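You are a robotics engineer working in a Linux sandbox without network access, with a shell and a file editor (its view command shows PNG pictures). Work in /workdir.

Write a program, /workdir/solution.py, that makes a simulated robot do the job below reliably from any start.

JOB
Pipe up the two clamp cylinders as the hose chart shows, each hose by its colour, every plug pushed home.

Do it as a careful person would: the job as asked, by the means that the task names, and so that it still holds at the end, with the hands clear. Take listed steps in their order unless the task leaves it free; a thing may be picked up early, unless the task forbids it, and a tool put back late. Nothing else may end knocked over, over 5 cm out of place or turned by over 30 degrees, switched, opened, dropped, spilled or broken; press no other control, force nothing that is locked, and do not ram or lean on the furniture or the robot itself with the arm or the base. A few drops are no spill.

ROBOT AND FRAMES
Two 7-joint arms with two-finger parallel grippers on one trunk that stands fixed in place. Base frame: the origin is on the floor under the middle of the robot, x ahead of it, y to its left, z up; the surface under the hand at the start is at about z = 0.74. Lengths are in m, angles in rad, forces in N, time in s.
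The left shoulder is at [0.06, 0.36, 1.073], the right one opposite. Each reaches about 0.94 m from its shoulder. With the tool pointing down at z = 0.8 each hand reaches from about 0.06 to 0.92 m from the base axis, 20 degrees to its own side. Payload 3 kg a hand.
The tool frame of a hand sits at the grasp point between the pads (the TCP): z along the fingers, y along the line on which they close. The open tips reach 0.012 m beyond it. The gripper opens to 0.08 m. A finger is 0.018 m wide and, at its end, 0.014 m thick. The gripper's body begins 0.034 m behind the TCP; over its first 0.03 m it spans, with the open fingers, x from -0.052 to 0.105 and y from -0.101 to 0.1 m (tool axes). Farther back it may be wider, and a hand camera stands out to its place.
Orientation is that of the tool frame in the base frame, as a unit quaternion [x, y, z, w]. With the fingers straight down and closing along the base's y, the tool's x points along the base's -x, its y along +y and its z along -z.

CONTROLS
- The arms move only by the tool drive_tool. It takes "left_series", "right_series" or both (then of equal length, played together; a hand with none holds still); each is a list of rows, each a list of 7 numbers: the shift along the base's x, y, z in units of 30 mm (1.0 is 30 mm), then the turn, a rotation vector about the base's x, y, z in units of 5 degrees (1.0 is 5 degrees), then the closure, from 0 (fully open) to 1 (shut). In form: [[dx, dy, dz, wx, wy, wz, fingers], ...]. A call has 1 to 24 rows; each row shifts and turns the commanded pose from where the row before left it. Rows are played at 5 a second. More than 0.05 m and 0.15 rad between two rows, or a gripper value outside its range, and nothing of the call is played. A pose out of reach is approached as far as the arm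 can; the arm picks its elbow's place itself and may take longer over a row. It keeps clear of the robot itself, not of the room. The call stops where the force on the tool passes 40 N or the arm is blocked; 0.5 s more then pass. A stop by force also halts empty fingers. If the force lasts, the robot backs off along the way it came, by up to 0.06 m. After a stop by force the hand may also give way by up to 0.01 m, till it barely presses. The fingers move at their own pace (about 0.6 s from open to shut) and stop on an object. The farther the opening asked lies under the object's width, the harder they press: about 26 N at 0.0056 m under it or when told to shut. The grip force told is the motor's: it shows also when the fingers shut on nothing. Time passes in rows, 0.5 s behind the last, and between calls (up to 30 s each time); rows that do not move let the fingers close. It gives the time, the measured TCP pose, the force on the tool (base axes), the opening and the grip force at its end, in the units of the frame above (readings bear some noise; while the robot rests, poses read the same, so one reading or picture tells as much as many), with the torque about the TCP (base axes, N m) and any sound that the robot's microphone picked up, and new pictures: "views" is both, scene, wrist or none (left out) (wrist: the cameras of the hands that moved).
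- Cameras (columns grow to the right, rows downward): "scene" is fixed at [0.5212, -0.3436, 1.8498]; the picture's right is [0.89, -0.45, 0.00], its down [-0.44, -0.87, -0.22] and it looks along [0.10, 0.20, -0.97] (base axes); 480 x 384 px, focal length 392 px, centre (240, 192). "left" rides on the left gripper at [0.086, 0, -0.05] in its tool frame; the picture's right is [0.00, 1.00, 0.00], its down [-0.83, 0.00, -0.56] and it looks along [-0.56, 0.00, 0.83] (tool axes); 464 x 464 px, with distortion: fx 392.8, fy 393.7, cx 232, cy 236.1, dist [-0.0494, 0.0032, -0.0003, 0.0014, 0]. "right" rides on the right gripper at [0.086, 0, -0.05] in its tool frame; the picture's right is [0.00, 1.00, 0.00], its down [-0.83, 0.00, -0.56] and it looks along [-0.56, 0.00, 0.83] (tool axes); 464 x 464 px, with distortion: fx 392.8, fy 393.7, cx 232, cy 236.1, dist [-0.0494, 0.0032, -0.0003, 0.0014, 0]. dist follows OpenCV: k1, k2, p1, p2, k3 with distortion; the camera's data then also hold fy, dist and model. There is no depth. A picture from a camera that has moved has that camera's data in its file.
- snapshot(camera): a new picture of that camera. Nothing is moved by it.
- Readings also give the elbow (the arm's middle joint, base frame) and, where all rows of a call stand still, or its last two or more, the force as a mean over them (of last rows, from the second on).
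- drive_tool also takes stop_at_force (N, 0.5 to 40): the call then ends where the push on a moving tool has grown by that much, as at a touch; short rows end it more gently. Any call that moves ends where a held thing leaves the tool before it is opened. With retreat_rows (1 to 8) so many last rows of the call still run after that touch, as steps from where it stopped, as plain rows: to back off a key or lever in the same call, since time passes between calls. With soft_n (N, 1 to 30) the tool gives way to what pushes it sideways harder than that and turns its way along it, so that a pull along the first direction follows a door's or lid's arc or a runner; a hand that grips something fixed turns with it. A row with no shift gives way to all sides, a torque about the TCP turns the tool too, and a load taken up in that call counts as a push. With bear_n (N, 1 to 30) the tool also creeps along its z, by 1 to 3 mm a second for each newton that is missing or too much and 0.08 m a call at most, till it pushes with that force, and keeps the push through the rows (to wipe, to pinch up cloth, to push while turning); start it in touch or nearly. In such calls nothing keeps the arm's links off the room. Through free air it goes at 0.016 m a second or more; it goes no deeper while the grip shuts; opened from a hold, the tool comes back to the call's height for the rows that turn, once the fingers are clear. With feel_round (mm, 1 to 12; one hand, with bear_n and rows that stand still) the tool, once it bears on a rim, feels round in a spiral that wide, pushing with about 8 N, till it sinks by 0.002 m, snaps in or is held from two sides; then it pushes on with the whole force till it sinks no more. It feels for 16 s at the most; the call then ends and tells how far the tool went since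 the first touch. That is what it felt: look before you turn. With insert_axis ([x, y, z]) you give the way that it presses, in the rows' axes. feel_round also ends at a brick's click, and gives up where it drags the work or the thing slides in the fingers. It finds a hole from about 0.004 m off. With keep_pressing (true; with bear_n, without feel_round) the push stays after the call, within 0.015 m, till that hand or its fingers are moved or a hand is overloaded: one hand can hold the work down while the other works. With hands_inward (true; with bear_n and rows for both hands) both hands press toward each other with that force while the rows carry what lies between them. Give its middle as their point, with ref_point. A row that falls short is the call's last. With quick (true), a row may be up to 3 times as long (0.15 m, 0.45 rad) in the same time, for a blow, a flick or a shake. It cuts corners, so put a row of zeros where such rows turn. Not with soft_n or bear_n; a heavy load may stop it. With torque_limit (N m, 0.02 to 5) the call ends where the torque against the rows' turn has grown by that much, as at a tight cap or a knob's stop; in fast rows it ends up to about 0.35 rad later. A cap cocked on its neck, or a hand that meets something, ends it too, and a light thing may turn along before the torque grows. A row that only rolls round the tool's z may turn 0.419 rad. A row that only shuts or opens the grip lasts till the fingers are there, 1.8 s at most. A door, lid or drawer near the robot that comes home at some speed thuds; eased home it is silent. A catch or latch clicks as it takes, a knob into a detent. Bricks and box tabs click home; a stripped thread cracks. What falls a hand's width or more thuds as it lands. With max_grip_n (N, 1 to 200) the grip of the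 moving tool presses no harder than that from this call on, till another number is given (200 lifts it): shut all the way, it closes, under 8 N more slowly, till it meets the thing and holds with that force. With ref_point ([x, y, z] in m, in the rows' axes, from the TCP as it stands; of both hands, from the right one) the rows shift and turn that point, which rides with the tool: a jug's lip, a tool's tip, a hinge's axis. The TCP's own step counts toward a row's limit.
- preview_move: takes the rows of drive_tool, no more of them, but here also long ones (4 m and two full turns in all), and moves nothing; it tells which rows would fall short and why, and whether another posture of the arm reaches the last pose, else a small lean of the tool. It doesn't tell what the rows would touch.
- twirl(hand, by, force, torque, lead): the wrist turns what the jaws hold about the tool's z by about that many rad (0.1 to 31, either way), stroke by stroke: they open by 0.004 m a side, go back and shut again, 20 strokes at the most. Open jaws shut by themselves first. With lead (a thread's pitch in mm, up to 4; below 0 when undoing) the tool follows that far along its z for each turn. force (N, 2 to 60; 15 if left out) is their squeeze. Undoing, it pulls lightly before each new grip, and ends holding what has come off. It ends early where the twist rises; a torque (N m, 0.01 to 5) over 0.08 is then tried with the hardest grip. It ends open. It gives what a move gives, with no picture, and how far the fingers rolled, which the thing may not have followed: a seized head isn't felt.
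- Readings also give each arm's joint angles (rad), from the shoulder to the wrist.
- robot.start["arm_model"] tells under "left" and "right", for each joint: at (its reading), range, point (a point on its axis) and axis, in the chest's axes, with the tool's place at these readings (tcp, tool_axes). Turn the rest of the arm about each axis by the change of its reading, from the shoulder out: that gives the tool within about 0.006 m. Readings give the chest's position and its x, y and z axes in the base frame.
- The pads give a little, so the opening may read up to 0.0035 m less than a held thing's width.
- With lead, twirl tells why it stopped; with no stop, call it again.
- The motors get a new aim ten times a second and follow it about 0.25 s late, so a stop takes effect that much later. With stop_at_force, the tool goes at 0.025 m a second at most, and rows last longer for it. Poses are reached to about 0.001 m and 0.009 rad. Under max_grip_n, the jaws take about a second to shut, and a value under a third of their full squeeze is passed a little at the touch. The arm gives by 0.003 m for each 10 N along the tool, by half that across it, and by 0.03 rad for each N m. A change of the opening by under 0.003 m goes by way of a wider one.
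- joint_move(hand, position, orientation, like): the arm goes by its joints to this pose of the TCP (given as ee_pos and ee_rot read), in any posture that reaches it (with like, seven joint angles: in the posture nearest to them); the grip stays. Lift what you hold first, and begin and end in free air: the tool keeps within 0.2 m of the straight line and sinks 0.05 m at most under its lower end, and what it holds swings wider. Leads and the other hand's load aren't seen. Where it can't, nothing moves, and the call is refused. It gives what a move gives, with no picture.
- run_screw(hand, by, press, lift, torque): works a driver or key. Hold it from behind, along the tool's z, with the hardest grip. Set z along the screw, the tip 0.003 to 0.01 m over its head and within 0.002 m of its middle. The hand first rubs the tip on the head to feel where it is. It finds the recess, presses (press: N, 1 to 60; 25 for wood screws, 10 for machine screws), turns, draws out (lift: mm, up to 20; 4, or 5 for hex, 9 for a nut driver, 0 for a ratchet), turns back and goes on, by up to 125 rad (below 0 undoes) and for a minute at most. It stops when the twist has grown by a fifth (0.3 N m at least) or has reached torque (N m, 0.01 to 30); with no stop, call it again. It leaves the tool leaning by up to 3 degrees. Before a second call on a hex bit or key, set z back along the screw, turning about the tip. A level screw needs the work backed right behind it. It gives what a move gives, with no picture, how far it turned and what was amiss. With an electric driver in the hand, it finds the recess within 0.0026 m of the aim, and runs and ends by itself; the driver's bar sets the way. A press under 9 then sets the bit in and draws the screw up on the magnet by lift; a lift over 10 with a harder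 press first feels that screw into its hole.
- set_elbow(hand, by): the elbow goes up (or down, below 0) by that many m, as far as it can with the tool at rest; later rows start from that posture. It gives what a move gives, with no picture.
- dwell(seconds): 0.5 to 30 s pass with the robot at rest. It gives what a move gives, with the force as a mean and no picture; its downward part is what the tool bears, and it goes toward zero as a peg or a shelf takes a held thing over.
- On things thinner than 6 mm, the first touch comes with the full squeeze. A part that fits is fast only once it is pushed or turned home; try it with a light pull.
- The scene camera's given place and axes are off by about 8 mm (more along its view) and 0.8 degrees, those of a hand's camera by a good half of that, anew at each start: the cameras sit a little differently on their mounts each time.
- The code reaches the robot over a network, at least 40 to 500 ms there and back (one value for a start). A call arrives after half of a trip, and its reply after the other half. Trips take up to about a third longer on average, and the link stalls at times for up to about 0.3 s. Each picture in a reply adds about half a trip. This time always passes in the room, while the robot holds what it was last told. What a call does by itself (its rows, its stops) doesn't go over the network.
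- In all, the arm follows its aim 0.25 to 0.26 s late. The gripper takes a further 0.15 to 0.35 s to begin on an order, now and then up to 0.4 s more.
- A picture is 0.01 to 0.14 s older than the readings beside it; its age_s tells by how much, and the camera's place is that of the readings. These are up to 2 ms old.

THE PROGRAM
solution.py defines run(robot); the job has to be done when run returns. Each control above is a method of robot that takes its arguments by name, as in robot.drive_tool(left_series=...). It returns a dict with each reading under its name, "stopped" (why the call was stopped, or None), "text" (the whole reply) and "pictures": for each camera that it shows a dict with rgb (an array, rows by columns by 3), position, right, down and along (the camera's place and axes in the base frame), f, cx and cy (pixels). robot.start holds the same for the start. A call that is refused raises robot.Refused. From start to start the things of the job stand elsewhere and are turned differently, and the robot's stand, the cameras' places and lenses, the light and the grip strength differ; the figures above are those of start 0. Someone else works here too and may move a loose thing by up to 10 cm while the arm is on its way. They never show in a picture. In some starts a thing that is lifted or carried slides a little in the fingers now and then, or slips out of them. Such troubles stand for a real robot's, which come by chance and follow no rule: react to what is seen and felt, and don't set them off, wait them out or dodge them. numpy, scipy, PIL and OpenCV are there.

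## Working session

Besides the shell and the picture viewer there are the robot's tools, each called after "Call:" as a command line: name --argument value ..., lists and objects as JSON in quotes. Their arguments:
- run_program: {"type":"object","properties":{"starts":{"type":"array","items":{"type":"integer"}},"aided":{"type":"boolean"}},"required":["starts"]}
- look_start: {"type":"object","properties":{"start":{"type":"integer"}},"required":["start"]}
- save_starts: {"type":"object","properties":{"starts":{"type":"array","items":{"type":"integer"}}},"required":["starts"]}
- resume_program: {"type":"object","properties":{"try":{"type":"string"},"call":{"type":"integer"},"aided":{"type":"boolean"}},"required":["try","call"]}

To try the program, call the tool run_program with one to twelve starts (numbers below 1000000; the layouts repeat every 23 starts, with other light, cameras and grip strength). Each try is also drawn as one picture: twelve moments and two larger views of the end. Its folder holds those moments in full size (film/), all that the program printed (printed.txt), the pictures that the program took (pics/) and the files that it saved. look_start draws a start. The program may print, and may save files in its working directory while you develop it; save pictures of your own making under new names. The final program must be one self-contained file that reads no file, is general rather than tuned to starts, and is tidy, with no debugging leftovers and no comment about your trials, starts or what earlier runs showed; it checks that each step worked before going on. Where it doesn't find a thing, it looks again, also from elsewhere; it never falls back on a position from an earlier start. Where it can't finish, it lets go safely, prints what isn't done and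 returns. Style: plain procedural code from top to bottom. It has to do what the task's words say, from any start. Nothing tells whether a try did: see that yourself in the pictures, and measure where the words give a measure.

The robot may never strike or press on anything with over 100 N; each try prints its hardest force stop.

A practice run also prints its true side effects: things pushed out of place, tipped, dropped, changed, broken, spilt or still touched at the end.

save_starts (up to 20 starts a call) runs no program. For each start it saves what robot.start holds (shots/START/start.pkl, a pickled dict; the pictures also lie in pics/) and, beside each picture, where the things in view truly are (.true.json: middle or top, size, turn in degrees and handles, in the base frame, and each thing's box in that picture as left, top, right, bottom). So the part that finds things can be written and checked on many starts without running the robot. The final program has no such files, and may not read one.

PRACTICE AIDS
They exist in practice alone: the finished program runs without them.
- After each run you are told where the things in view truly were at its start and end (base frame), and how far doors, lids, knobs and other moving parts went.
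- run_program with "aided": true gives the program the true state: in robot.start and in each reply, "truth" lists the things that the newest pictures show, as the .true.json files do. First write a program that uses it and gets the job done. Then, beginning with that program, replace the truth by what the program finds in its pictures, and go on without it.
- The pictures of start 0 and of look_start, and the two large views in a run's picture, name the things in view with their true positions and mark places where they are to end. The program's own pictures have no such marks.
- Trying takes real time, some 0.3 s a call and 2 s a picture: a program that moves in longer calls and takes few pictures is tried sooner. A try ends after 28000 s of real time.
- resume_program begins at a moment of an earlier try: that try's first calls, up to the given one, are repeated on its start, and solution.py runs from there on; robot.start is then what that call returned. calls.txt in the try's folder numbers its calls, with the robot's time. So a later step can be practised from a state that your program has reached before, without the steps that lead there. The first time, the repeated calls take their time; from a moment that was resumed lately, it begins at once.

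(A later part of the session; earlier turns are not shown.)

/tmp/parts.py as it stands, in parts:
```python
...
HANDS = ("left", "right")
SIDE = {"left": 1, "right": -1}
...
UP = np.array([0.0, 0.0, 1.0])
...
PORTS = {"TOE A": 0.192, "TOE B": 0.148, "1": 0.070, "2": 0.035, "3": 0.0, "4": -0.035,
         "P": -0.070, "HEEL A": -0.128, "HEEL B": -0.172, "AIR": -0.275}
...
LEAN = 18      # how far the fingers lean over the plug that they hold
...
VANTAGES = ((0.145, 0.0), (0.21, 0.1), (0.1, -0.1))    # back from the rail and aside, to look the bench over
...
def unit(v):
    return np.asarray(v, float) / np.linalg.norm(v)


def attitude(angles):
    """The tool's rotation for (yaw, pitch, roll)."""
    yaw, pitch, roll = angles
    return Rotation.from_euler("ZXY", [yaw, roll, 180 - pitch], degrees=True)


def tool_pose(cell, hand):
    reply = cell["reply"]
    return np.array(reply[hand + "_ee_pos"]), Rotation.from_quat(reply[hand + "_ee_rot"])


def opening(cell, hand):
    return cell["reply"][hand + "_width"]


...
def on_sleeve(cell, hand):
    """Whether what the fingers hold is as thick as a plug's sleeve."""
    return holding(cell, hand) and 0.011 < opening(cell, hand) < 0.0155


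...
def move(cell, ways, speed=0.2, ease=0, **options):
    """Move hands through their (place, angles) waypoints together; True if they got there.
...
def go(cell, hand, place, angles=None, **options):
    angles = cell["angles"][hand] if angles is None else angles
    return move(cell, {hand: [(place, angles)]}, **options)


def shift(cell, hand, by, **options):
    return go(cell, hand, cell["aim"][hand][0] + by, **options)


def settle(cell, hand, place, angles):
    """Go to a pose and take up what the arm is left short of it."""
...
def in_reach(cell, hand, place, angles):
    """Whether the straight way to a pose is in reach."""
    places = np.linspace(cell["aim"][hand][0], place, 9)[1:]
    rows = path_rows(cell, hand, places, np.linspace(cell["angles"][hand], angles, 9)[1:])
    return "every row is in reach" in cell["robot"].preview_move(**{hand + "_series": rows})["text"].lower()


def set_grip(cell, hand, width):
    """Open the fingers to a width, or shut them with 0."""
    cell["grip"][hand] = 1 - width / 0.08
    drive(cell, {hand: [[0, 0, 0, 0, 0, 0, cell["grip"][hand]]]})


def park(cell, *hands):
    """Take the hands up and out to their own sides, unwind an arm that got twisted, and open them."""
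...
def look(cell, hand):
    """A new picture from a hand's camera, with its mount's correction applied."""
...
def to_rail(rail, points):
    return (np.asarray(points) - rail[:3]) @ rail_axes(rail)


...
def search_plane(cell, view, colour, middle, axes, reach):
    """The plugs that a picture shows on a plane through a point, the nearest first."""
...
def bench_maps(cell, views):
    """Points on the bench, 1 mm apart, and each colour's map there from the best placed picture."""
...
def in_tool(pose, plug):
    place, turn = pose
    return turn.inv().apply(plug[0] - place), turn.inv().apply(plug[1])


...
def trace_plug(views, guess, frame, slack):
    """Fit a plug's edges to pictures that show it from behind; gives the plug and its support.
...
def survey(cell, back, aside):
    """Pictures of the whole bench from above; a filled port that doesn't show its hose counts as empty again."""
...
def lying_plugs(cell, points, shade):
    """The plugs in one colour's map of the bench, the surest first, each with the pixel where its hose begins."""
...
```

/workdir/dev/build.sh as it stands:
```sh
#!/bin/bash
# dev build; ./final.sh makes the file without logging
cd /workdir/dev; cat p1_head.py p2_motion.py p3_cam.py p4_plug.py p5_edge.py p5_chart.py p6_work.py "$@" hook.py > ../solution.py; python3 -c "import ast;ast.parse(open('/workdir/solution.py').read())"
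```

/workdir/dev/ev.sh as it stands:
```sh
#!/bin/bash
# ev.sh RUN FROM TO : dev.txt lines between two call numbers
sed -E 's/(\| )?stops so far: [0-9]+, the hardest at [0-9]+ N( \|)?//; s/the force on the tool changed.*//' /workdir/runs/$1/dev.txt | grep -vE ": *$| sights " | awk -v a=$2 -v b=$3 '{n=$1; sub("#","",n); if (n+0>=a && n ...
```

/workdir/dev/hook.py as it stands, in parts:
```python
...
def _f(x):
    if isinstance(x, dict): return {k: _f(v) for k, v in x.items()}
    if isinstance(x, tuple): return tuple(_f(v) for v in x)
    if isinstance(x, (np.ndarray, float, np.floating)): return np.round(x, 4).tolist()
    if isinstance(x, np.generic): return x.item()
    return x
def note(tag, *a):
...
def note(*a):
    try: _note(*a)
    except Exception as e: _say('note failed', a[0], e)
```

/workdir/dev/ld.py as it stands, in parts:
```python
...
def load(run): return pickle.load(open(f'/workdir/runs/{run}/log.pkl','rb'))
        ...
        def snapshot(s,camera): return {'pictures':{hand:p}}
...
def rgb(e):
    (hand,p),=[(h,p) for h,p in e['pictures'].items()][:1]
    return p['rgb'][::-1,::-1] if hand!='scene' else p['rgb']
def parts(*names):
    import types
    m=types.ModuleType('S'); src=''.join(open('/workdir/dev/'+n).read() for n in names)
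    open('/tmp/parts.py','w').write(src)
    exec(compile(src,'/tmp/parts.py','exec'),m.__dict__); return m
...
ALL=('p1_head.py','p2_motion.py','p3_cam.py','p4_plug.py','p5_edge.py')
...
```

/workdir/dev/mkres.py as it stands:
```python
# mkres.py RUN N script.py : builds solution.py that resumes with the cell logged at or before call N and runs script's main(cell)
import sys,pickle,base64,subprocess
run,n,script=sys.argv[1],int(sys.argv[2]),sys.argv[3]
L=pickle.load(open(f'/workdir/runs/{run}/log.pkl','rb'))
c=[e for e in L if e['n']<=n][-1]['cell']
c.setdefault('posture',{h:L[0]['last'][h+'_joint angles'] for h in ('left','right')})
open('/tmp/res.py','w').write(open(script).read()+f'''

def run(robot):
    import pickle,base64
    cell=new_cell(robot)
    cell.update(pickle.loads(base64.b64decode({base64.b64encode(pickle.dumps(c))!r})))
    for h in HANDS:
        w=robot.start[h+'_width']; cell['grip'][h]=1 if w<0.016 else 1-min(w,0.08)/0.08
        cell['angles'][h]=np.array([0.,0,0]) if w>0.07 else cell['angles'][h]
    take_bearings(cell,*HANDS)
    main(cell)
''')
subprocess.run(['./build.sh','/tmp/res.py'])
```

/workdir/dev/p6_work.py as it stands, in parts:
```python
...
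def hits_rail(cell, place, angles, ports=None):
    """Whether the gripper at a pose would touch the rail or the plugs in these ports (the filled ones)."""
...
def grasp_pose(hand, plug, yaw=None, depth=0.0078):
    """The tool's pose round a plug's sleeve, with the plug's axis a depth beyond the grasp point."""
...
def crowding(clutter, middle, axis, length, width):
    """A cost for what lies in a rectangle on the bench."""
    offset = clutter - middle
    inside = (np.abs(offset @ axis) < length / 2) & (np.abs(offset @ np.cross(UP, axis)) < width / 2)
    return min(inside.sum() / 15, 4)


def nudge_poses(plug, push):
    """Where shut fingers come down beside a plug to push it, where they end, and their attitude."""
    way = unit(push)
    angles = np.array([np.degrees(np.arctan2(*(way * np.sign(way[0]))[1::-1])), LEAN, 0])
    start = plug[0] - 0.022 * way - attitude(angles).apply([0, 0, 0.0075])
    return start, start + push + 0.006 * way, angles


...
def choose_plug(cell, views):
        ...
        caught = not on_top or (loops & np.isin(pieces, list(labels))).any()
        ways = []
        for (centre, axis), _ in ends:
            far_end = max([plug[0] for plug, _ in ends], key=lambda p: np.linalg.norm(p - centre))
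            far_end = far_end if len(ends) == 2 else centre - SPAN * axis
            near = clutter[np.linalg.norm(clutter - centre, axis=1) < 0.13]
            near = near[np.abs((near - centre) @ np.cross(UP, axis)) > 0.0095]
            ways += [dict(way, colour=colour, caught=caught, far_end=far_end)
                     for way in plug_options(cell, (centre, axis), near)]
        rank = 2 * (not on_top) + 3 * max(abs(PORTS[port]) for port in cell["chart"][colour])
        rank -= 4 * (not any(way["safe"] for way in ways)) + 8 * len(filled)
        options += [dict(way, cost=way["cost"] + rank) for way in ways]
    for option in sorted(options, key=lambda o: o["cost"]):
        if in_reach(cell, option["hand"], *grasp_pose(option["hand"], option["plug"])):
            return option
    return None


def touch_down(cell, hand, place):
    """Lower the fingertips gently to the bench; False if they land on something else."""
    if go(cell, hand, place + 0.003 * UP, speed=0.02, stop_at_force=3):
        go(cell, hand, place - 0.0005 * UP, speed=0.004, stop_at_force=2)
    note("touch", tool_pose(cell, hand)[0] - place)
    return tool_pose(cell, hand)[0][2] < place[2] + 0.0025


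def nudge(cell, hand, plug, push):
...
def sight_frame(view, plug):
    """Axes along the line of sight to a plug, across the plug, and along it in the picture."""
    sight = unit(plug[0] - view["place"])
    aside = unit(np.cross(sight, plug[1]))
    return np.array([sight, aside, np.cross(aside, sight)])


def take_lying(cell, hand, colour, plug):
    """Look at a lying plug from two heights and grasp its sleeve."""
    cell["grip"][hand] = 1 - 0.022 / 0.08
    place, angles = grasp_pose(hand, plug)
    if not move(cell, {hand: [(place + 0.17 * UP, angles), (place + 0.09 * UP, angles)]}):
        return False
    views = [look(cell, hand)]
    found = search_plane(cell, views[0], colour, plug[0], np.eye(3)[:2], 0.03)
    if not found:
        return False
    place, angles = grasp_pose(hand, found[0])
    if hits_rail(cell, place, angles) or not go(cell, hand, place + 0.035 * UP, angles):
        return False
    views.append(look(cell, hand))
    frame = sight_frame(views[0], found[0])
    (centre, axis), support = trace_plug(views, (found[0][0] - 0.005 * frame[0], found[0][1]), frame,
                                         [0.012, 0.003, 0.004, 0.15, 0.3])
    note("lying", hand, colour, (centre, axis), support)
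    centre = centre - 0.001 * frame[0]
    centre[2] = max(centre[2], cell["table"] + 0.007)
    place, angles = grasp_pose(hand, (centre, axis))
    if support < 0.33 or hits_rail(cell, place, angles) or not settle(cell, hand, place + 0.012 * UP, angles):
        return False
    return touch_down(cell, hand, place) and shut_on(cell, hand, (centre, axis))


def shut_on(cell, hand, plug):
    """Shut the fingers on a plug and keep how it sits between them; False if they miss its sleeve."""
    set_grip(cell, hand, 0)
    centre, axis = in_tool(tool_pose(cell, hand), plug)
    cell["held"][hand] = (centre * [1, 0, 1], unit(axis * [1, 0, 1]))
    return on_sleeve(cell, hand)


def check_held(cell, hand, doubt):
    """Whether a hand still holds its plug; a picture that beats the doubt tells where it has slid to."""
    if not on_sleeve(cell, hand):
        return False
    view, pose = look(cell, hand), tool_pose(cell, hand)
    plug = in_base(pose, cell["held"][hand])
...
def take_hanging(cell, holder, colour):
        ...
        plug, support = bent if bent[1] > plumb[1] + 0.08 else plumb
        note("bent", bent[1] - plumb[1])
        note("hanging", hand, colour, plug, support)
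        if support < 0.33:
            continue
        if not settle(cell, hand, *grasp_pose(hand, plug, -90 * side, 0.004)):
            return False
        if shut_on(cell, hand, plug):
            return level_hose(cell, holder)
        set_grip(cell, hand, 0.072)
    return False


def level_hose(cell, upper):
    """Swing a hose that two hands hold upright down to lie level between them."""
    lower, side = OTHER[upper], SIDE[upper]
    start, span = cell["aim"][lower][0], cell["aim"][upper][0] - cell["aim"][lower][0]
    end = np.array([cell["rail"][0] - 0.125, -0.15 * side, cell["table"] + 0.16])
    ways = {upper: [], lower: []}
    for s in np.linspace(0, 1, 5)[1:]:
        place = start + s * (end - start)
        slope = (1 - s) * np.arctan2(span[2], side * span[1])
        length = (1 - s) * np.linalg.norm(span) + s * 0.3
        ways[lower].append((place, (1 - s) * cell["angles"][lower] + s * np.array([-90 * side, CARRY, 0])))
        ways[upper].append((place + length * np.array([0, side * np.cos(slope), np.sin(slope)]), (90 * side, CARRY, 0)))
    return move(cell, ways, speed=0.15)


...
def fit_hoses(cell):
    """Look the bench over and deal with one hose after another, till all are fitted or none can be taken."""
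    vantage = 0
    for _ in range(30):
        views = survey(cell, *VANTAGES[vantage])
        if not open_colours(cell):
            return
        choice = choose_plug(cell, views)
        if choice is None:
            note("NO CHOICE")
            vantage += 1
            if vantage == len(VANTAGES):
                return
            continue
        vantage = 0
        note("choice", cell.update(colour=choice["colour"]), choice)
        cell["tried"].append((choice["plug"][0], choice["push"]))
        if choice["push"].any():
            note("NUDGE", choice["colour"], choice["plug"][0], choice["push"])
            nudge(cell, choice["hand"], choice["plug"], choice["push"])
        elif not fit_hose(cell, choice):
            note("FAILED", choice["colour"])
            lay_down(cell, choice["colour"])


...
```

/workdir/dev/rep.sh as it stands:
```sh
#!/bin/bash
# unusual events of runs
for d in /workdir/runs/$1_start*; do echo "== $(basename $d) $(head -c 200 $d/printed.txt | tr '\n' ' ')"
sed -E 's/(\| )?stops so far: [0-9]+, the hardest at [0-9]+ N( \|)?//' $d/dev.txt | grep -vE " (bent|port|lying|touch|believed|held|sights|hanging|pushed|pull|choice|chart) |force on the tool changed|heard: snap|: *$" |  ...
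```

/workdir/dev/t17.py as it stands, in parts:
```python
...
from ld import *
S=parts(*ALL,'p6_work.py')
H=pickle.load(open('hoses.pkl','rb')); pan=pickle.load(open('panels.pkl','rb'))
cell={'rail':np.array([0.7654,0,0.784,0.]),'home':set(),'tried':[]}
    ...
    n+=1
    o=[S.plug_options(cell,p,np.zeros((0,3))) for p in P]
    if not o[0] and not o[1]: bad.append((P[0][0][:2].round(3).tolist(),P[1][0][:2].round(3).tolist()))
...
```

```bash
cd /workdir/dev && cat > ed.py <<'E'
def sub(f, a, b, n=1):
    s=open(f).read(); assert s.count(a)>=1, (f,a); assert n is None or s.count(a)==n, (f,a,s.count(a)); open(f,'w').write(s.replace(a,b))
def func(f, name, new):
    import re
    s=open(f).read(); m=re.search(r'^def %s\(.*?(?=\n\n\n|\Z)'%name, s, re.S|re.M); assert m, name
    open(f,'w').write(s[:m.start()]+new.strip('\n')+('\n' if m.end()==len(s) else '')+s[m.end():])
E
python3 - <<'E'
from ed import *
f='p6_work.py'
func(f,'nudge_poses','''
def nudge_way(cell, hand, plug, push):
    """Where shut fingers come down beside a plug to push it, where they end, and their attitude, or None.

    Close to the rail the hand is turned round, so that it can lean farther and reach in under its camera.
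    """
    way = unit(push)
    yaw = np.degrees(np.arctan2(*(way * np.sign(way[0]))[1::-1]))
    stances = [((yaw, LEAN, 0), 0.022, [0, 0, 0.0075])]
    if way[0] < -0.85:
        stances.append(((np.degrees(cell["rail"][3]) - 180 * SIDE[hand], -40, 0), 0.009, [-0.008, 0, 0.011]))
    for angles, behind, fingertip in stances:
        start = plug[0] - behind * way - attitude(angles).apply(fingertip)
        end = start + push + 0.006 * way
        if not hits_rail(cell, start, angles) and not hits_rail(cell, end, angles):
            return start, end, angles
    return None
''')
func(f,'plug_options','''
def plug_options(cell, hand, plug, clutter):
    """The ways for a hand to grasp a plug, where it lies or after a nudge to one side.

    Each has a cost, and a risk that hoses fitted before it would come to be in its way.
    """
    centre, axis = plug
    options = []
    for length in (0, 0.02, -0.02, 0.035, -0.035, 0.05, -0.05, 0.07, -0.07, 0.09, -0.09):
        push = length * np.cross(UP, axis)
        target = centre + push
        x, y, _ = to_rail(cell["rail"], target)
        place, angles = grasp_pose(hand, (target, axis))
        if hits_rail(cell, place + [0.006 if length else 0.002, 0, 0], angles):
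            continue
        cost = crowding(clutter, target, axis, 0.024, 0.054)
        cost += (axis[1] * SIDE[hand] < 0) + 8 * max(0.15 - target[1] * SIDE[hand], 0)
        cost += 3 * sum(np.linalg.norm(centre - p) < 0.015 and np.allclose(push, q, atol=0.012)
                        for p, q in cell["tried"])
        risk = 3 if -0.32 < y < 0.24 else int(bool(length) or hits_rail(cell, place, angles, PORTS))
        way = nudge_way(cell, hand, plug, push) if length else None
        if length:
            if way is None or x < -0.18:
                continue
            place, _, angles = way
            cost += 2 + 15 * abs(length) + (angles[1] < 0)
            cost += crowding(clutter, centre + push / 2 - 0.019 * unit(push), axis, 0.032, abs(length) + 0.028)
        options.append({"hand": hand, "plug": plug, "push": push, "nudge": way, "pose": (place, angles),
                        "cost": cost, "risk": risk})
    return options
''')
sub(f,'''                     for way in plug_options(cell, (centre, axis), near)]''','''                     for hand in HANDS for way in plug_options(cell, hand, (centre, axis), near)]''')
sub(f,'''        rank -= 4 * (not any(way["safe"] for way in ways)) + 8 * len(filled)''','''        rank -= 4 * min([way["risk"] for way in ways], default=0) + 12 * len(filled)''')
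sub(f,'''        if in_reach(cell, option["hand"], *grasp_pose(option["hand"], option["plug"])):''','''        if in_reach(cell, option["hand"], *option["pose"]):''')
func(f,'nudge','''
def nudge(cell, hand, start, end, angles):
    """Push a lying plug sideways with the shut fingers, to where it can be grasped."""
    cell["grip"][hand] = 0.99
    there = move(cell, {hand: [(start + 0.17 * UP, angles), (start + 0.025 * UP, angles)]})
    if there and touch_down(cell, hand, start):
        move(cell, {hand: [(start + 0.0015 * UP, angles), (end + 0.0015 * UP, angles)]}, speed=0.025, stop_at_force=8)
        shift(cell, hand, 0.006 * unit(start - end))
    park(cell, hand)
''')
sub(f,'''        if choice["push"].any():''','''        if choice["nudge"]:''')
sub(f,'''            note("NUDGE", choice["colour"], choice["plug"][0], choice["push"])
            nudge(cell, choice["hand"], choice["plug"], choice["push"])''','''            note("NUDGE", choice["colour"], choice["plug"][0], choice["push"], choice["nudge"][2][1])
            nudge(cell, choice["hand"], *choice["nudge"])''')
sub(f,'''def take_lying(cell''','''def clear_grasp(cell, hand, plug):
    """A grasp of a lying plug that keeps off the bench and the rail, turned a little if need be, or None."""
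    centre, axis = plug
    plug = centre, unit([axis[0], axis[1], min(axis[2], 0)])
    yaw = grasp_pose(hand, plug)[1][0]
    poses = [grasp_pose(hand, plug, yaw + turn) for turn in (0, 4, -4, 8, -8, 12, -12)]
    return next((pose for pose in poses if not hits_rail(cell, *pose)), None)


def take_lying(cell''')
func(f,'take_lying','''
def take_lying(cell, hand, colour, plug):
    """Look at a lying plug from two heights and grasp its sleeve."""
    cell["grip"][hand] = 1 - 0.022 / 0.08
    place, angles = grasp_pose(hand, plug)
    if not move(cell, {hand: [(place + 0.17 * UP, angles), (place + 0.09 * UP, angles)]}):
        return False
    views = [look(cell, hand)]
    found = search_plane(cell, views[0], colour, plug[0], np.eye(3)[:2], 0.03)
    pose = found and clear_grasp(cell, hand, found[0])
    note("found", len(found), bool(pose))
    if not pose or not go(cell, hand, pose[0] + 0.035 * UP, pose[1]):
        return False
    views.append(look(cell, hand))
    frame = sight_frame(views[0], found[0])
    (centre, axis), support = trace_plug(views, (found[0][0] - 0.005 * frame[0], found[0][1]), frame,
                                         [0.012, 0.003, 0.004, 0.15, 0.3])
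    centre = centre - 0.001 * frame[0]
    centre[2] = max(centre[2], cell["table"] + 0.007)
    note("lying", hand, colour, (centre, axis), support)
    pose = clear_grasp(cell, hand, (centre, axis))
    note("turned", pose and pose[1][0] - grasp_pose(hand, (centre, axis))[1][0])
    if support < 0.33 or not pose or not settle(cell, hand, pose[0] + 0.012 * UP, pose[1]):
        return False
    return touch_down(cell, hand, pose[0]) and shut_on(cell, hand, (centre, axis))
''')
func(f,'shut_on','''
def shut_on(cell, hand, plug):
    """Shut the fingers on a plug and keep how it sits between them; if they miss its sleeve, they open again."""
    width = opening(cell, hand)
    set_grip(cell, hand, 0)
    if not on_sleeve(cell, hand):
        note("NOT SLEEVE", opening(cell, hand))
        set_grip(cell, hand, width)
        return False
    centre, axis = in_tool(tool_pose(cell, hand), plug)
    cell["held"][hand] = (centre * [1, 0, 1], unit(axis * [1, 0, 1]))
    return True
''')
sub(f,'''            return level_hose(cell, holder)
        set_grip(cell, hand, 0.072)
''','''            return level_hose(cell, holder)
''')
sub(f,'note("choice", cell.update(colour=choice["colour"]), choice)','note("choice", cell.update(colour=choice["colour"]) or "", {k: v for k, v in choice.items() if k not in ("pose", "nudge", "far_end")})')
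sub('t17.py',"o=[S.plug_options(cell,p,np.zeros((0,3))) for p in P]","o=[S.plug_options(cell,'left' if y>0 else 'right',p,np.zeros((0,3))) for p in P]")
E
sed -i 's/(bent|port|/(found|turned|bent|port|/' rep.sh; time python3 t17.py 2500; python3 - <<'E'
from ld import *
S=parts(*ALL,'p6_work.py')
R=S.attitude((-180,-40,0)); print(R.as_matrix().round(2))
st=np.array([0.009,0,0.007])-R.apply([-0.008,0,0.011])
for p in ([-0.009,0,0.012],[0.009,0,0.012],[0.032,0,-0.034],[-0.032,0,-0.034],[-0.052,0,-0.064],[0.045,0,-0.036],[0.105,0,-0.036]): print(p,((st+R.apply(p))*1000).round(1))
E
```

```text
2285 none 3 inner only 16 outer needs nudge 112
[([0.739, -0.343], [0.732, 0.017]), ([0.74, -0.328], [0.744, 0.032]), ([0.74, -0.359], [0.735, 0.001])]
[[ 0.77  0.    0.64]
 [ 0.   -1.    0.  ]
 [ 0.64 -0.   -0.77]]
[-0.009, 0, 0.012] [ 8.9 -0.   5.6]
[0.009, 0, 0.012] [22.7  0.  17.2]
[0.032, 0, -0.034] [10.7  0.  67.2]
[-0.032, 0, -0.034] [-38.3  -0.   26. ]
[-0.052, 0, -0.064] [-72.9  -0.   36.2]
[0.045, 0, -0.036] [19.4  0.  77.1]
[0.105, 0, -0.036] [ 65.4   0.  115.6]
real	1m0.848s
user	1m0.809s
sys	0m0.128s
```

```bash
cd /workdir/dev && cat > /tmp/s.py <<'E'
def main(cell):
    r=cell['robot']
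    for colour,hand,at in (('red','left',(0.717,0.017)),('blue','right',(0.733,-0.109)),('yellow','right',(0.732,-0.05))):
        cell['colour']=colour
        views=survey(cell,*VANTAGES[0]); points,maps=bench_maps(cell,views)
        plug=min((p for p,_ in lying_plugs(cell,points,maps[colour])),key=lambda p:np.linalg.norm(p[0][:2]-at))
        push=0.07*np.cross(UP,plug[1]); push*=-np.sign(push[0])
        way=nudge_way(cell,hand,plug,push)
        print(colour,_f(plug),_f(way), way and in_reach(cell,hand,way[0],way[2]))
        if way:
            start,end,angles=way
            cell["grip"][hand] = 0.99
            there = move(cell, {hand: [(start + 0.17 * UP, angles), (start + 0.025 * UP, angles)]})
            print('there',there,cell['reply'][hand+'_joint angles'])
            if there and touch_down(cell, hand, start):
                look(cell,hand); r.snapshot(camera='scene')
                print('push',move(cell, {hand: [(start + 0.0015 * UP, angles), (end + 0.0015 * UP, angles)]}, speed=0.025, stop_at_force=8),cell['reply'][hand+'_force'])
                look(cell,hand)
                shift(cell, hand, 0.006 * unit(start - end))
            park(cell,hand)
    survey(cell,*VANTAGES[0])
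E
python3 mkres.py 021_start2341 58 /tmp/s.py; python3 lint.py | grep -v "unused local"
```

```text
unused globals ['TAG']
long [(855, 125), (1105, 142), (1142, 122), (1156, 169), (1166, 1856), (1187, 157), (1188, 124), (1194, 204), (1195, 145), (1235, 121)]
```

Call:
resume_program --try "021_start2341" --call 58 --aided true

```text
start 2341: the program ran to its end; ended at 205 s after 61 calls; force stops 0; side effects: none; picture: runs/024_start2341/film.png
truly, at the start (base frame, m): blue hose middle [0.693, 0.068, 0.744]; blue plug middle [0.666, 0.252, 0.747], turned 8.0 degrees; blue plug middle [0.735, -0.112, 0.747], turned -157.0 degrees; yellow hose middle [0.694, -0.227, 0.744]; yellow plug middle [0.735, -0.046, 0.747], turned -12.0 degrees; yellow plug middle [0.648, -0.406, 0.747], turned 168.0 degrees; green hose middle [0.633, 0.246, 0.743]; green plug middle [0.628, 0.431, 0.747], turned 0.0 degrees; green plug middle [0.627, 0.061, 0.747], turned 180.0 degrees; white hose middle [0.71, -0.241, 0.743]; white plug middle [0.664, -0.064, 0.747], turned 12.0 degrees; white plug middle [0.707, -0.42, 0.747], turned 162.0 degrees; red hose middle [0.73, 0.198, 0.743]; red plug middle [0.735, 0.383, 0.747], turned -3.0 degrees; red plug middle [0.717, 0.013, 0.747], turned 178.0 degrees
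truly, at the end (base frame, m): blue hose middle [0.679, 0.065, 0.743]; blue plug middle [0.665, 0.249, 0.747], turned -1.0 degrees; blue plug middle [0.736, -0.108, 0.748], turned -147.0 degrees; yellow hose middle [0.694, -0.226, 0.744]; yellow plug middle [0.728, -0.044, 0.747], turned -9.0 degrees; yellow plug middle [0.644, -0.404, 0.747], turned 166.0 degrees; green hose middle [0.633, 0.246, 0.743]; green plug middle [0.627, 0.061, 0.747], turned 180.0 degrees; white hose middle [0.708, -0.241, 0.743]; white plug middle [0.663, -0.063, 0.747], turned 17.0 degrees; white plug middle [0.706, -0.423, 0.747], turned 168.0 degrees; red hose middle [0.714, 0.196, 0.743]; red plug middle [0.734, 0.38, 0.747], turned -4.0 degrees; red plug middle [0.688, 0.013, 0.747], turned 178.0 degrees
red ([0.7176, 0.0173, 0.7466], [0.0009, -1.0, 0.0]) ([0.7257, 0.0173, 0.7602], [0.6497, 0.0172, 0.7602], (-179.9483, -40, 0)) True
there True [0.602, 0.92, -0.209, 1.564, -1.283, 0.175, -1.389]
push False [0.0, -0.4, 0.2]
blue ([0.7338, -0.1067, 0.7466], [0.5743, -0.8186, 0.0]) None None
yellow ([0.7257, -0.0477, 0.7466], [0.1728, 0.985, 0.0]) ([0.7336, -0.0493, 0.7602], [0.6588, -0.0361, 0.7602], (180.0517, -40, 0)) True
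there True [0.36, 0.894, 0.031, 1.578, -1.538, 0.258, -1.328]
real s 127 pics 27
```

```bash
cd /workdir/dev && cat ../runs/024_start2341/dev.txt | cut -c1-250; python3 - <<'E'
from ld import *
L=load('024_start2341')
E=[e for e in L if 'survey' not in e['stack']]
ims=[cv2.resize(rgb(e),(464,464)) for e in E][:3]
for e in E: print(e['n'],e['last']['left_ee_pos'],e['last']['left_force'],e['last']['left_ft_torque'])
cv2.imwrite('/workdir/v/a.png',np.hstack(ims)[...,::-1])
E
```

```text
   #16 t=119.9 drive_tool: stopped in row 3 (left hand): the force on the tool changed by as much as was asked; the commanded pose now lies on the row's line, as far along as the tool got
#16 t=119.9 touch [0.0004, -0.0004, 0.0012]
   #19 t=122.8 drive_tool: stopped in row 9 (left hand): the force on the tool changed by as much as was asked; the commanded pose now lies on the row's line, as far along as the tool got
   #48 t=179.1 drive_tool: stopped in row 6 (right hand): the force on the tool changed by as much as was asked; the commanded pose now lies on the row's line, as far along as the tool got
#48 t=179.1 touch [0.0007, 0.0014, 0.0058]
17 [0.7261, 0.0169, 0.7614] [-0.3, 0.4, 0.6] [-0.01, 0.01, -0.01]
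18 [0.7261, 0.0169, 0.7614] [-0.3, 0.4, 0.6] [-0.01, 0.01, -0.01]
20 [0.6955, 0.0159, 0.7642] [0.0, -0.4, 0.2] [0.0, 0.02, 0.0]
```

View /workdir/v/a.png

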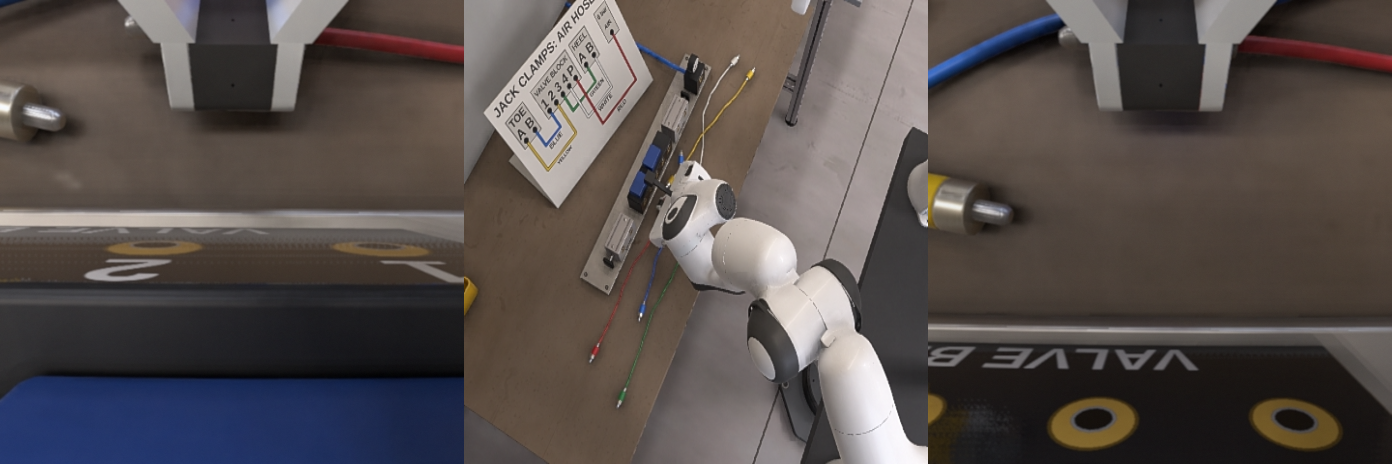

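```bash
cd /workdir/dev && python3 - <<'E'
from ed import *
f='p6_work.py'
func(f,'touch_down','''
def touch_down(cell, hand, place):
    """Lower the fingertips gently to a place on the bench; gives how much too high they land."""
    if go(cell, hand, place + 0.003 * UP, speed=0.02, stop_at_force=3):
        go(cell, hand, place - 0.0005 * UP, speed=0.004, stop_at_force=2)
    note("touch", tool_pose(cell, hand)[0] - place)
    return tool_pose(cell, hand)[0][2] - place[2]
''')
func(f,'nudge','''
def nudge(cell, hand, start, end, angles):
    """Push a lying plug sideways with the shut fingers, to where it can be grasped."""
    cell["grip"][hand] = 0.99
    if move(cell, {hand: [(start + 0.17 * UP, angles), (start + 0.025 * UP, angles)]}):
        lift = (touch_down(cell, hand, start) + 0.0012) * UP
        if lift[2] < 0.008:
            move(cell, {hand: [(start + lift, angles), (end + lift, angles)]}, speed=0.025, stop_at_force=8)
            shift(cell, hand, 0.006 * unit(start - end))
    park(cell, hand)
''')
sub(f,'return touch_down(cell, hand, pose[0]) and shut_on','return touch_down(cell, hand, pose[0]) < 0.0025 and shut_on')
E
cat > /tmp/s.py <<'E'
def main(cell):
    r=cell['robot']
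    for colour,hand,at in (('yellow','right',(0.732,-0.05)),('red','left',(0.73,0.38)),('red','left',(0.717,0.017)),('blue','right',(0.733,-0.109))):
        cell['colour']=colour
        views=survey(cell,*VANTAGES[0]); points,maps=bench_maps(cell,views)
        plug=min((p for p,_ in lying_plugs(cell,points,maps[colour])),key=lambda p:np.linalg.norm(p[0][:2]-at))
        push=0.05*np.cross(UP,plug[1]); push*=-np.sign(push[0])
        way=nudge_way(cell,hand,plug,push)
        print(colour,_f(plug),_f(way), way and in_reach(cell,hand,way[0],way[2]))
        if way: nudge(cell,hand,*way)
    fit_hoses(cell)
E
python3 mkres.py 021_start2341 58 /tmp/s.py; python3 lint.py | grep -v "unused local"
```

```text
unused globals ['TAG']
long [(856, 125), (1106, 142), (1143, 149), (1157, 1856), (1178, 157), (1179, 124), (1185, 204), (1186, 145), (1226, 121)]
```

Call:
resume_program --try "021_start2341" --call 58 --aided true

```text
start 2341: the program ran to its end; ended at 859 s after 423 calls; force stops 0; side effects: none; picture: runs/025_start2341/film.png
truly, at the start (base frame, m): blue hose middle [0.693, 0.068, 0.744]; blue plug middle [0.666, 0.252, 0.747], turned 8.0 degrees; blue plug middle [0.735, -0.112, 0.747], turned -157.0 degrees; yellow hose middle [0.694, -0.227, 0.744]; yellow plug middle [0.735, -0.046, 0.747], turned -12.0 degrees; yellow plug middle [0.648, -0.406, 0.747], turned 168.0 degrees; green hose middle [0.633, 0.246, 0.743]; green plug middle [0.628, 0.431, 0.747], turned 0.0 degrees; green plug middle [0.627, 0.061, 0.747], turned 180.0 degrees; white hose middle [0.71, -0.241, 0.743]; white plug middle [0.664, -0.064, 0.747], turned 12.0 degrees; white plug middle [0.707, -0.42, 0.747], turned 162.0 degrees; red hose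 middle [0.73, 0.198, 0.743]; red plug middle [0.735, 0.383, 0.747], turned -3.0 degrees; red plug middle [0.717, 0.013, 0.747], turned 178.0 degrees
truly, at the end (base frame, m): blue hose middle [0.657, 0.08, 0.764]; blue plug middle [0.752, 0.118, 0.785], turned -90.0 degrees; blue plug middle [0.752, 0.04, 0.785], turned -90.0 degrees; yellow hose middle [0.662, 0.084, 0.761]; yellow plug middle [0.752, 0.162, 0.785], turned -90.0 degrees; yellow plug middle [0.752, 0.005, 0.785], turned -90.0 degrees; green hose middle [0.66, -0.095, 0.761]; green plug middle [0.752, -0.03, 0.785], turned -90.0 degrees; green plug middle [0.752, -0.158, 0.785], turned -90.0 degrees; white hose middle [0.661, -0.134, 0.761]; white plug middle [0.752, -0.065, 0.785], turned -90.0 degrees; white plug middle [0.752, -0.202, 0.785], turned -90.0 degrees; red hose middle [0.667, -0.202, 0.769]; red plug middle [0.752, -0.1, 0.784], turned -89.0 degrees; red plug middle [0.752, -0.305, 0.786], turned -90.0 degrees
yellow ([0.7317, -0.0507, 0.7466], [0.2579, 0.9662, 0.0]) None None
red ([0.7323, 0.3783, 0.7466], [0.0863, 0.9963, 0.0]) ([0.7519, 0.3766, 0.7538], [0.6961, 0.3814, 0.7538], (-4.9483, 18, 0)) True
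red ([0.7247, 0.0153, 0.7466], [0.0009, -1.0, 0.0]) ([0.7327, 0.0153, 0.7602], [0.6767, 0.0152, 0.7602], (-179.9483, -40, 0)) True
blue ([0.7228, -0.1047, 0.7466], [0.5743, -0.8186, 0.0]) None None
real s 1517 pics 116
```

```bash
cd /workdir/dev; ./rep.sh 025 200 30; ./ev.sh 025_start2341 0 999 230 | grep -E "touch|choice|turned" | cut -c1-230 | head -24
```

```text
== 025_start2341 yellow ([0.7317, -0.0507, 0.7466], [0.2579, 0.9662, 0.0]) None None red ([0.7323, 0.3783, 0.7466], [0.0863, 0.9963, 0.0]) ([0.7519, 0.3766, 0.7538], [0.6961, 0.3814, 0.7538], (-4.9483, 18, 0)) True re
#271 t=573.0 NUDGE blue [0.702, -0.3467, 0.7466] [-0.0492, -0.0087, 0.0] 18
#25 t=133.4 touch [-0.0011, -0.0026, 0.0008]
#43 t=169.1 touch [0.0004, -0.0011, 0.0022]
#69 t=212.2 choice  {'hand': 'right', 'plug': ([0.706, -0.4147, 0.7466], [-0.1728, -0.985, 0.0]), 'push': [0.0, -0.0, 0.0], 'cost': -1.484, 'risk': 1, 'colour': 'white', 'caught': True}
#73 t=223.9 turned 0.0
#78 t=230.5 touch [-0.0002, 0.0008, 0.001]
   #105 t=288.5 drive_tool: the right tool went since the first touch: [0.0083, -0.0007, 0.0015] | heard: snap | stopped in row 10 (right hand): it sank and bears again, or is held from two sides; the commanded pose is now the mea
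   #119 t=309.0 drive_tool: the left tool went since the first touch: [0.0061, -0.0001, -0.0001] | heard: snap | stopped in row 10 (left hand): it sank and bears again, or is held from two sides; the commanded pose is now the meas
#137 t=333.2 choice  {'hand': 'left', 'plug': ([0.6273, 0.4272, 0.7466], [-0.0009, 1.0, 0.0]), 'push': [-0.0, -0.0, 0.0], 'cost': 0.384, 'risk': 0, 'colour': 'green', 'caught': True}
#141 t=344.0 turned 0.0
#145 t=349.7 touch [0.0005, 0.0007, 0.0009]
   #173 t=403.6 drive_tool: the right tool went since the first touch: [0.0063, 0.0001, 0.0002] | heard: snap | stopped in row 10 (right hand): it sank and bears again, or is held from two sides; the commanded pose is now the meas
   #186 t=423.6 drive_tool: the left tool went since the first touch: [0.0068, -0.0001, 0.0005] | heard: snap | stopped in row 10 (left hand): it sank and bears again, or is held from two sides; the commanded pose is now the measu
#204 t=448.9 choice  {'hand': 'right', 'plug': ([0.641, -0.3958, 0.7466], [0.0009, -1.0, 0.0]), 'push': [0.0, 0.0, -0.0], 'cost': 0.576, 'risk': 0, 'colour': 'yellow', 'caught': True}
#208 t=458.8 turned 0.0
#213 t=467.0 touch [0.0006, 0.0006, 0.0011]
   #241 t=529.4 drive_tool: the left tool went since the first touch: [0.008, 0.0004, 0.0008] | heard: snap | stopped in row 10 (left hand): it sank and bears again, or is held from two sides; the commanded pose is now the measure
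   #253 t=548.0 drive_tool: the right tool went since the first touch: [0.0069, 0.0, 0.0005] | heard: snap | stopped in row 10 (right hand): it sank and bears again, or is held from two sides; the commanded pose is now the measure
#271 t=573.0 choice  {'hand': 'right', 'plug': ([0.702, -0.3467, 0.7466], [0.1745, -0.9847, 0.0]), 'push': [-0.0492, -0.0087, 0.0], 'cost': -0.806, 'risk': 1, 'colour': 'blue', 'caught': True}
#274 t=583.1 touch [0.0011, -0.001, 0.0006]
#289 t=605.3 choice  {'hand': 'right', 'plug': ([0.648, -0.3478, 0.7466], [-0.0863, -0.9963, 0.0]), 'push': [0.0, -0.0, 0.0], 'cost': -11.556, 'risk': 3, 'colour': 'blue', 'caught': True}
#293 t=615.2 turned -0.0
#298 t=621.4 touch [-0.0003, -0.0007, 0.0013]
   #324 t=683.8 drive_tool: the left tool went since the first touch: [0.0082, -0.0002, 0.0013] | heard: snap | stopped in row 10 (left hand): it sank and bears again, or is held from two sides; the commanded pose is now the measu
   #338 t=709.9 drive_tool: the right tool went since the first touch: [0.0062, -0.0003, 0.0003] | heard: snap | stopped in row 10 (right hand): it sank and bears again, or is held from two sides; the commanded pose is now the mea
```

```bash
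cd /workdir/dev && cat > final.py <<'E'
# makes the file without logging: python3 final.py OUT
import sys,re,ast
s=''
for n in ('p1_head','p2_motion','p3_cam','p4_plug','p5_edge','p5_chart','p6_work'):
    s+=open(f'/workdir/dev/{n}.py').read().strip('\n')+'\n\n\n'
s=''.join(l for l in s.splitlines(True) if not re.match(r'\s*note\(',l)).rstrip('\n')+'\n'
s=re.sub(r'\n{4,}','\n\n\n',s)
ast.parse(s); assert 'note(' not in s
open(sys.argv[1],'w').write(s)
E
python3 final.py /tmp/final.py && python3 lint.py /tmp/final.py | grep -v "unused local"; wc /tmp/final.py; awk 'length>118{print FILENAME": "FNR": "length": "$0}' /tmp/final.py | cut -c1-170
```

```text
unused globals ['run']
long [(847, 125)]
 1118  6883 53442 /tmp/final.py
/tmp/final.py: 636: 119:     plugs = [[[-0.037, PORTS[port] - 0.007, -0.03], [0, PORTS[port] + 0.009, 0.007]] for port in ports or cell["home"]]
/tmp/final.py: 847: 125:     foot = np.array([np.clip(far_end[0], rail[0] - 0.15, rail[0] - 0.08), side * max(side * far_end[1], 0.1), cell["table"]])
/tmp/final.py: 946: 120:         ways[upper].append((place + length * np.array([0, side * np.cos(slope), np.sin(slope)]), (90 * side, CARRY, 0)))
```

```bash
cd /workdir/dev && python3 - <<'E'
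from ed import *
f='p6_work.py'
sub(f,'''    plugs = [[[-0.037, PORTS[port] - 0.007, -0.03], [0, PORTS[port] + 0.009, 0.007]] for port in ports or cell["home"]]''',
'''    plugs = [[[-0.037, PORTS[port] - 0.007, -0.03], [0, PORTS[port] + 0.009, 0.007]]
             for port in ports or cell["home"]]''')
sub(f,'''    foot = np.array([np.clip(far_end[0], rail[0] - 0.15, rail[0] - 0.08), side * max(side * far_end[1], 0.1), cell["table"]])''',
'''    foot = np.array([np.clip(far_end[0], rail[0] - 0.15, rail[0] - 0.08),
                     side * max(side * far_end[1], 0.1), cell["table"]])''')
sub(f,'''        length = (1 - s) * np.linalg.norm(span) + s * 0.3
''','''        hose = ((1 - s) * np.linalg.norm(span) + s * 0.3) * np.array([0, side * np.cos(slope), np.sin(slope)])
''')
sub(f,'''place + length * np.array([0, side * np.cos(slope), np.sin(slope)]), (90''','''place + hose, (90''')
E
./build.sh; python3 lint.py | grep -v "unused local"; python3 final.py /tmp/final.py; mkdir -p ../backup/026; cp p*.py hook.py chaos.py final.py ../backup/026/; python3 -c "print(6900%23)"
```

```text
unused globals ['TAG']
long [(1108, 142), (1158, 157), (1159, 124), (1165, 204), (1166, 145), (1206, 121)]
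0
```

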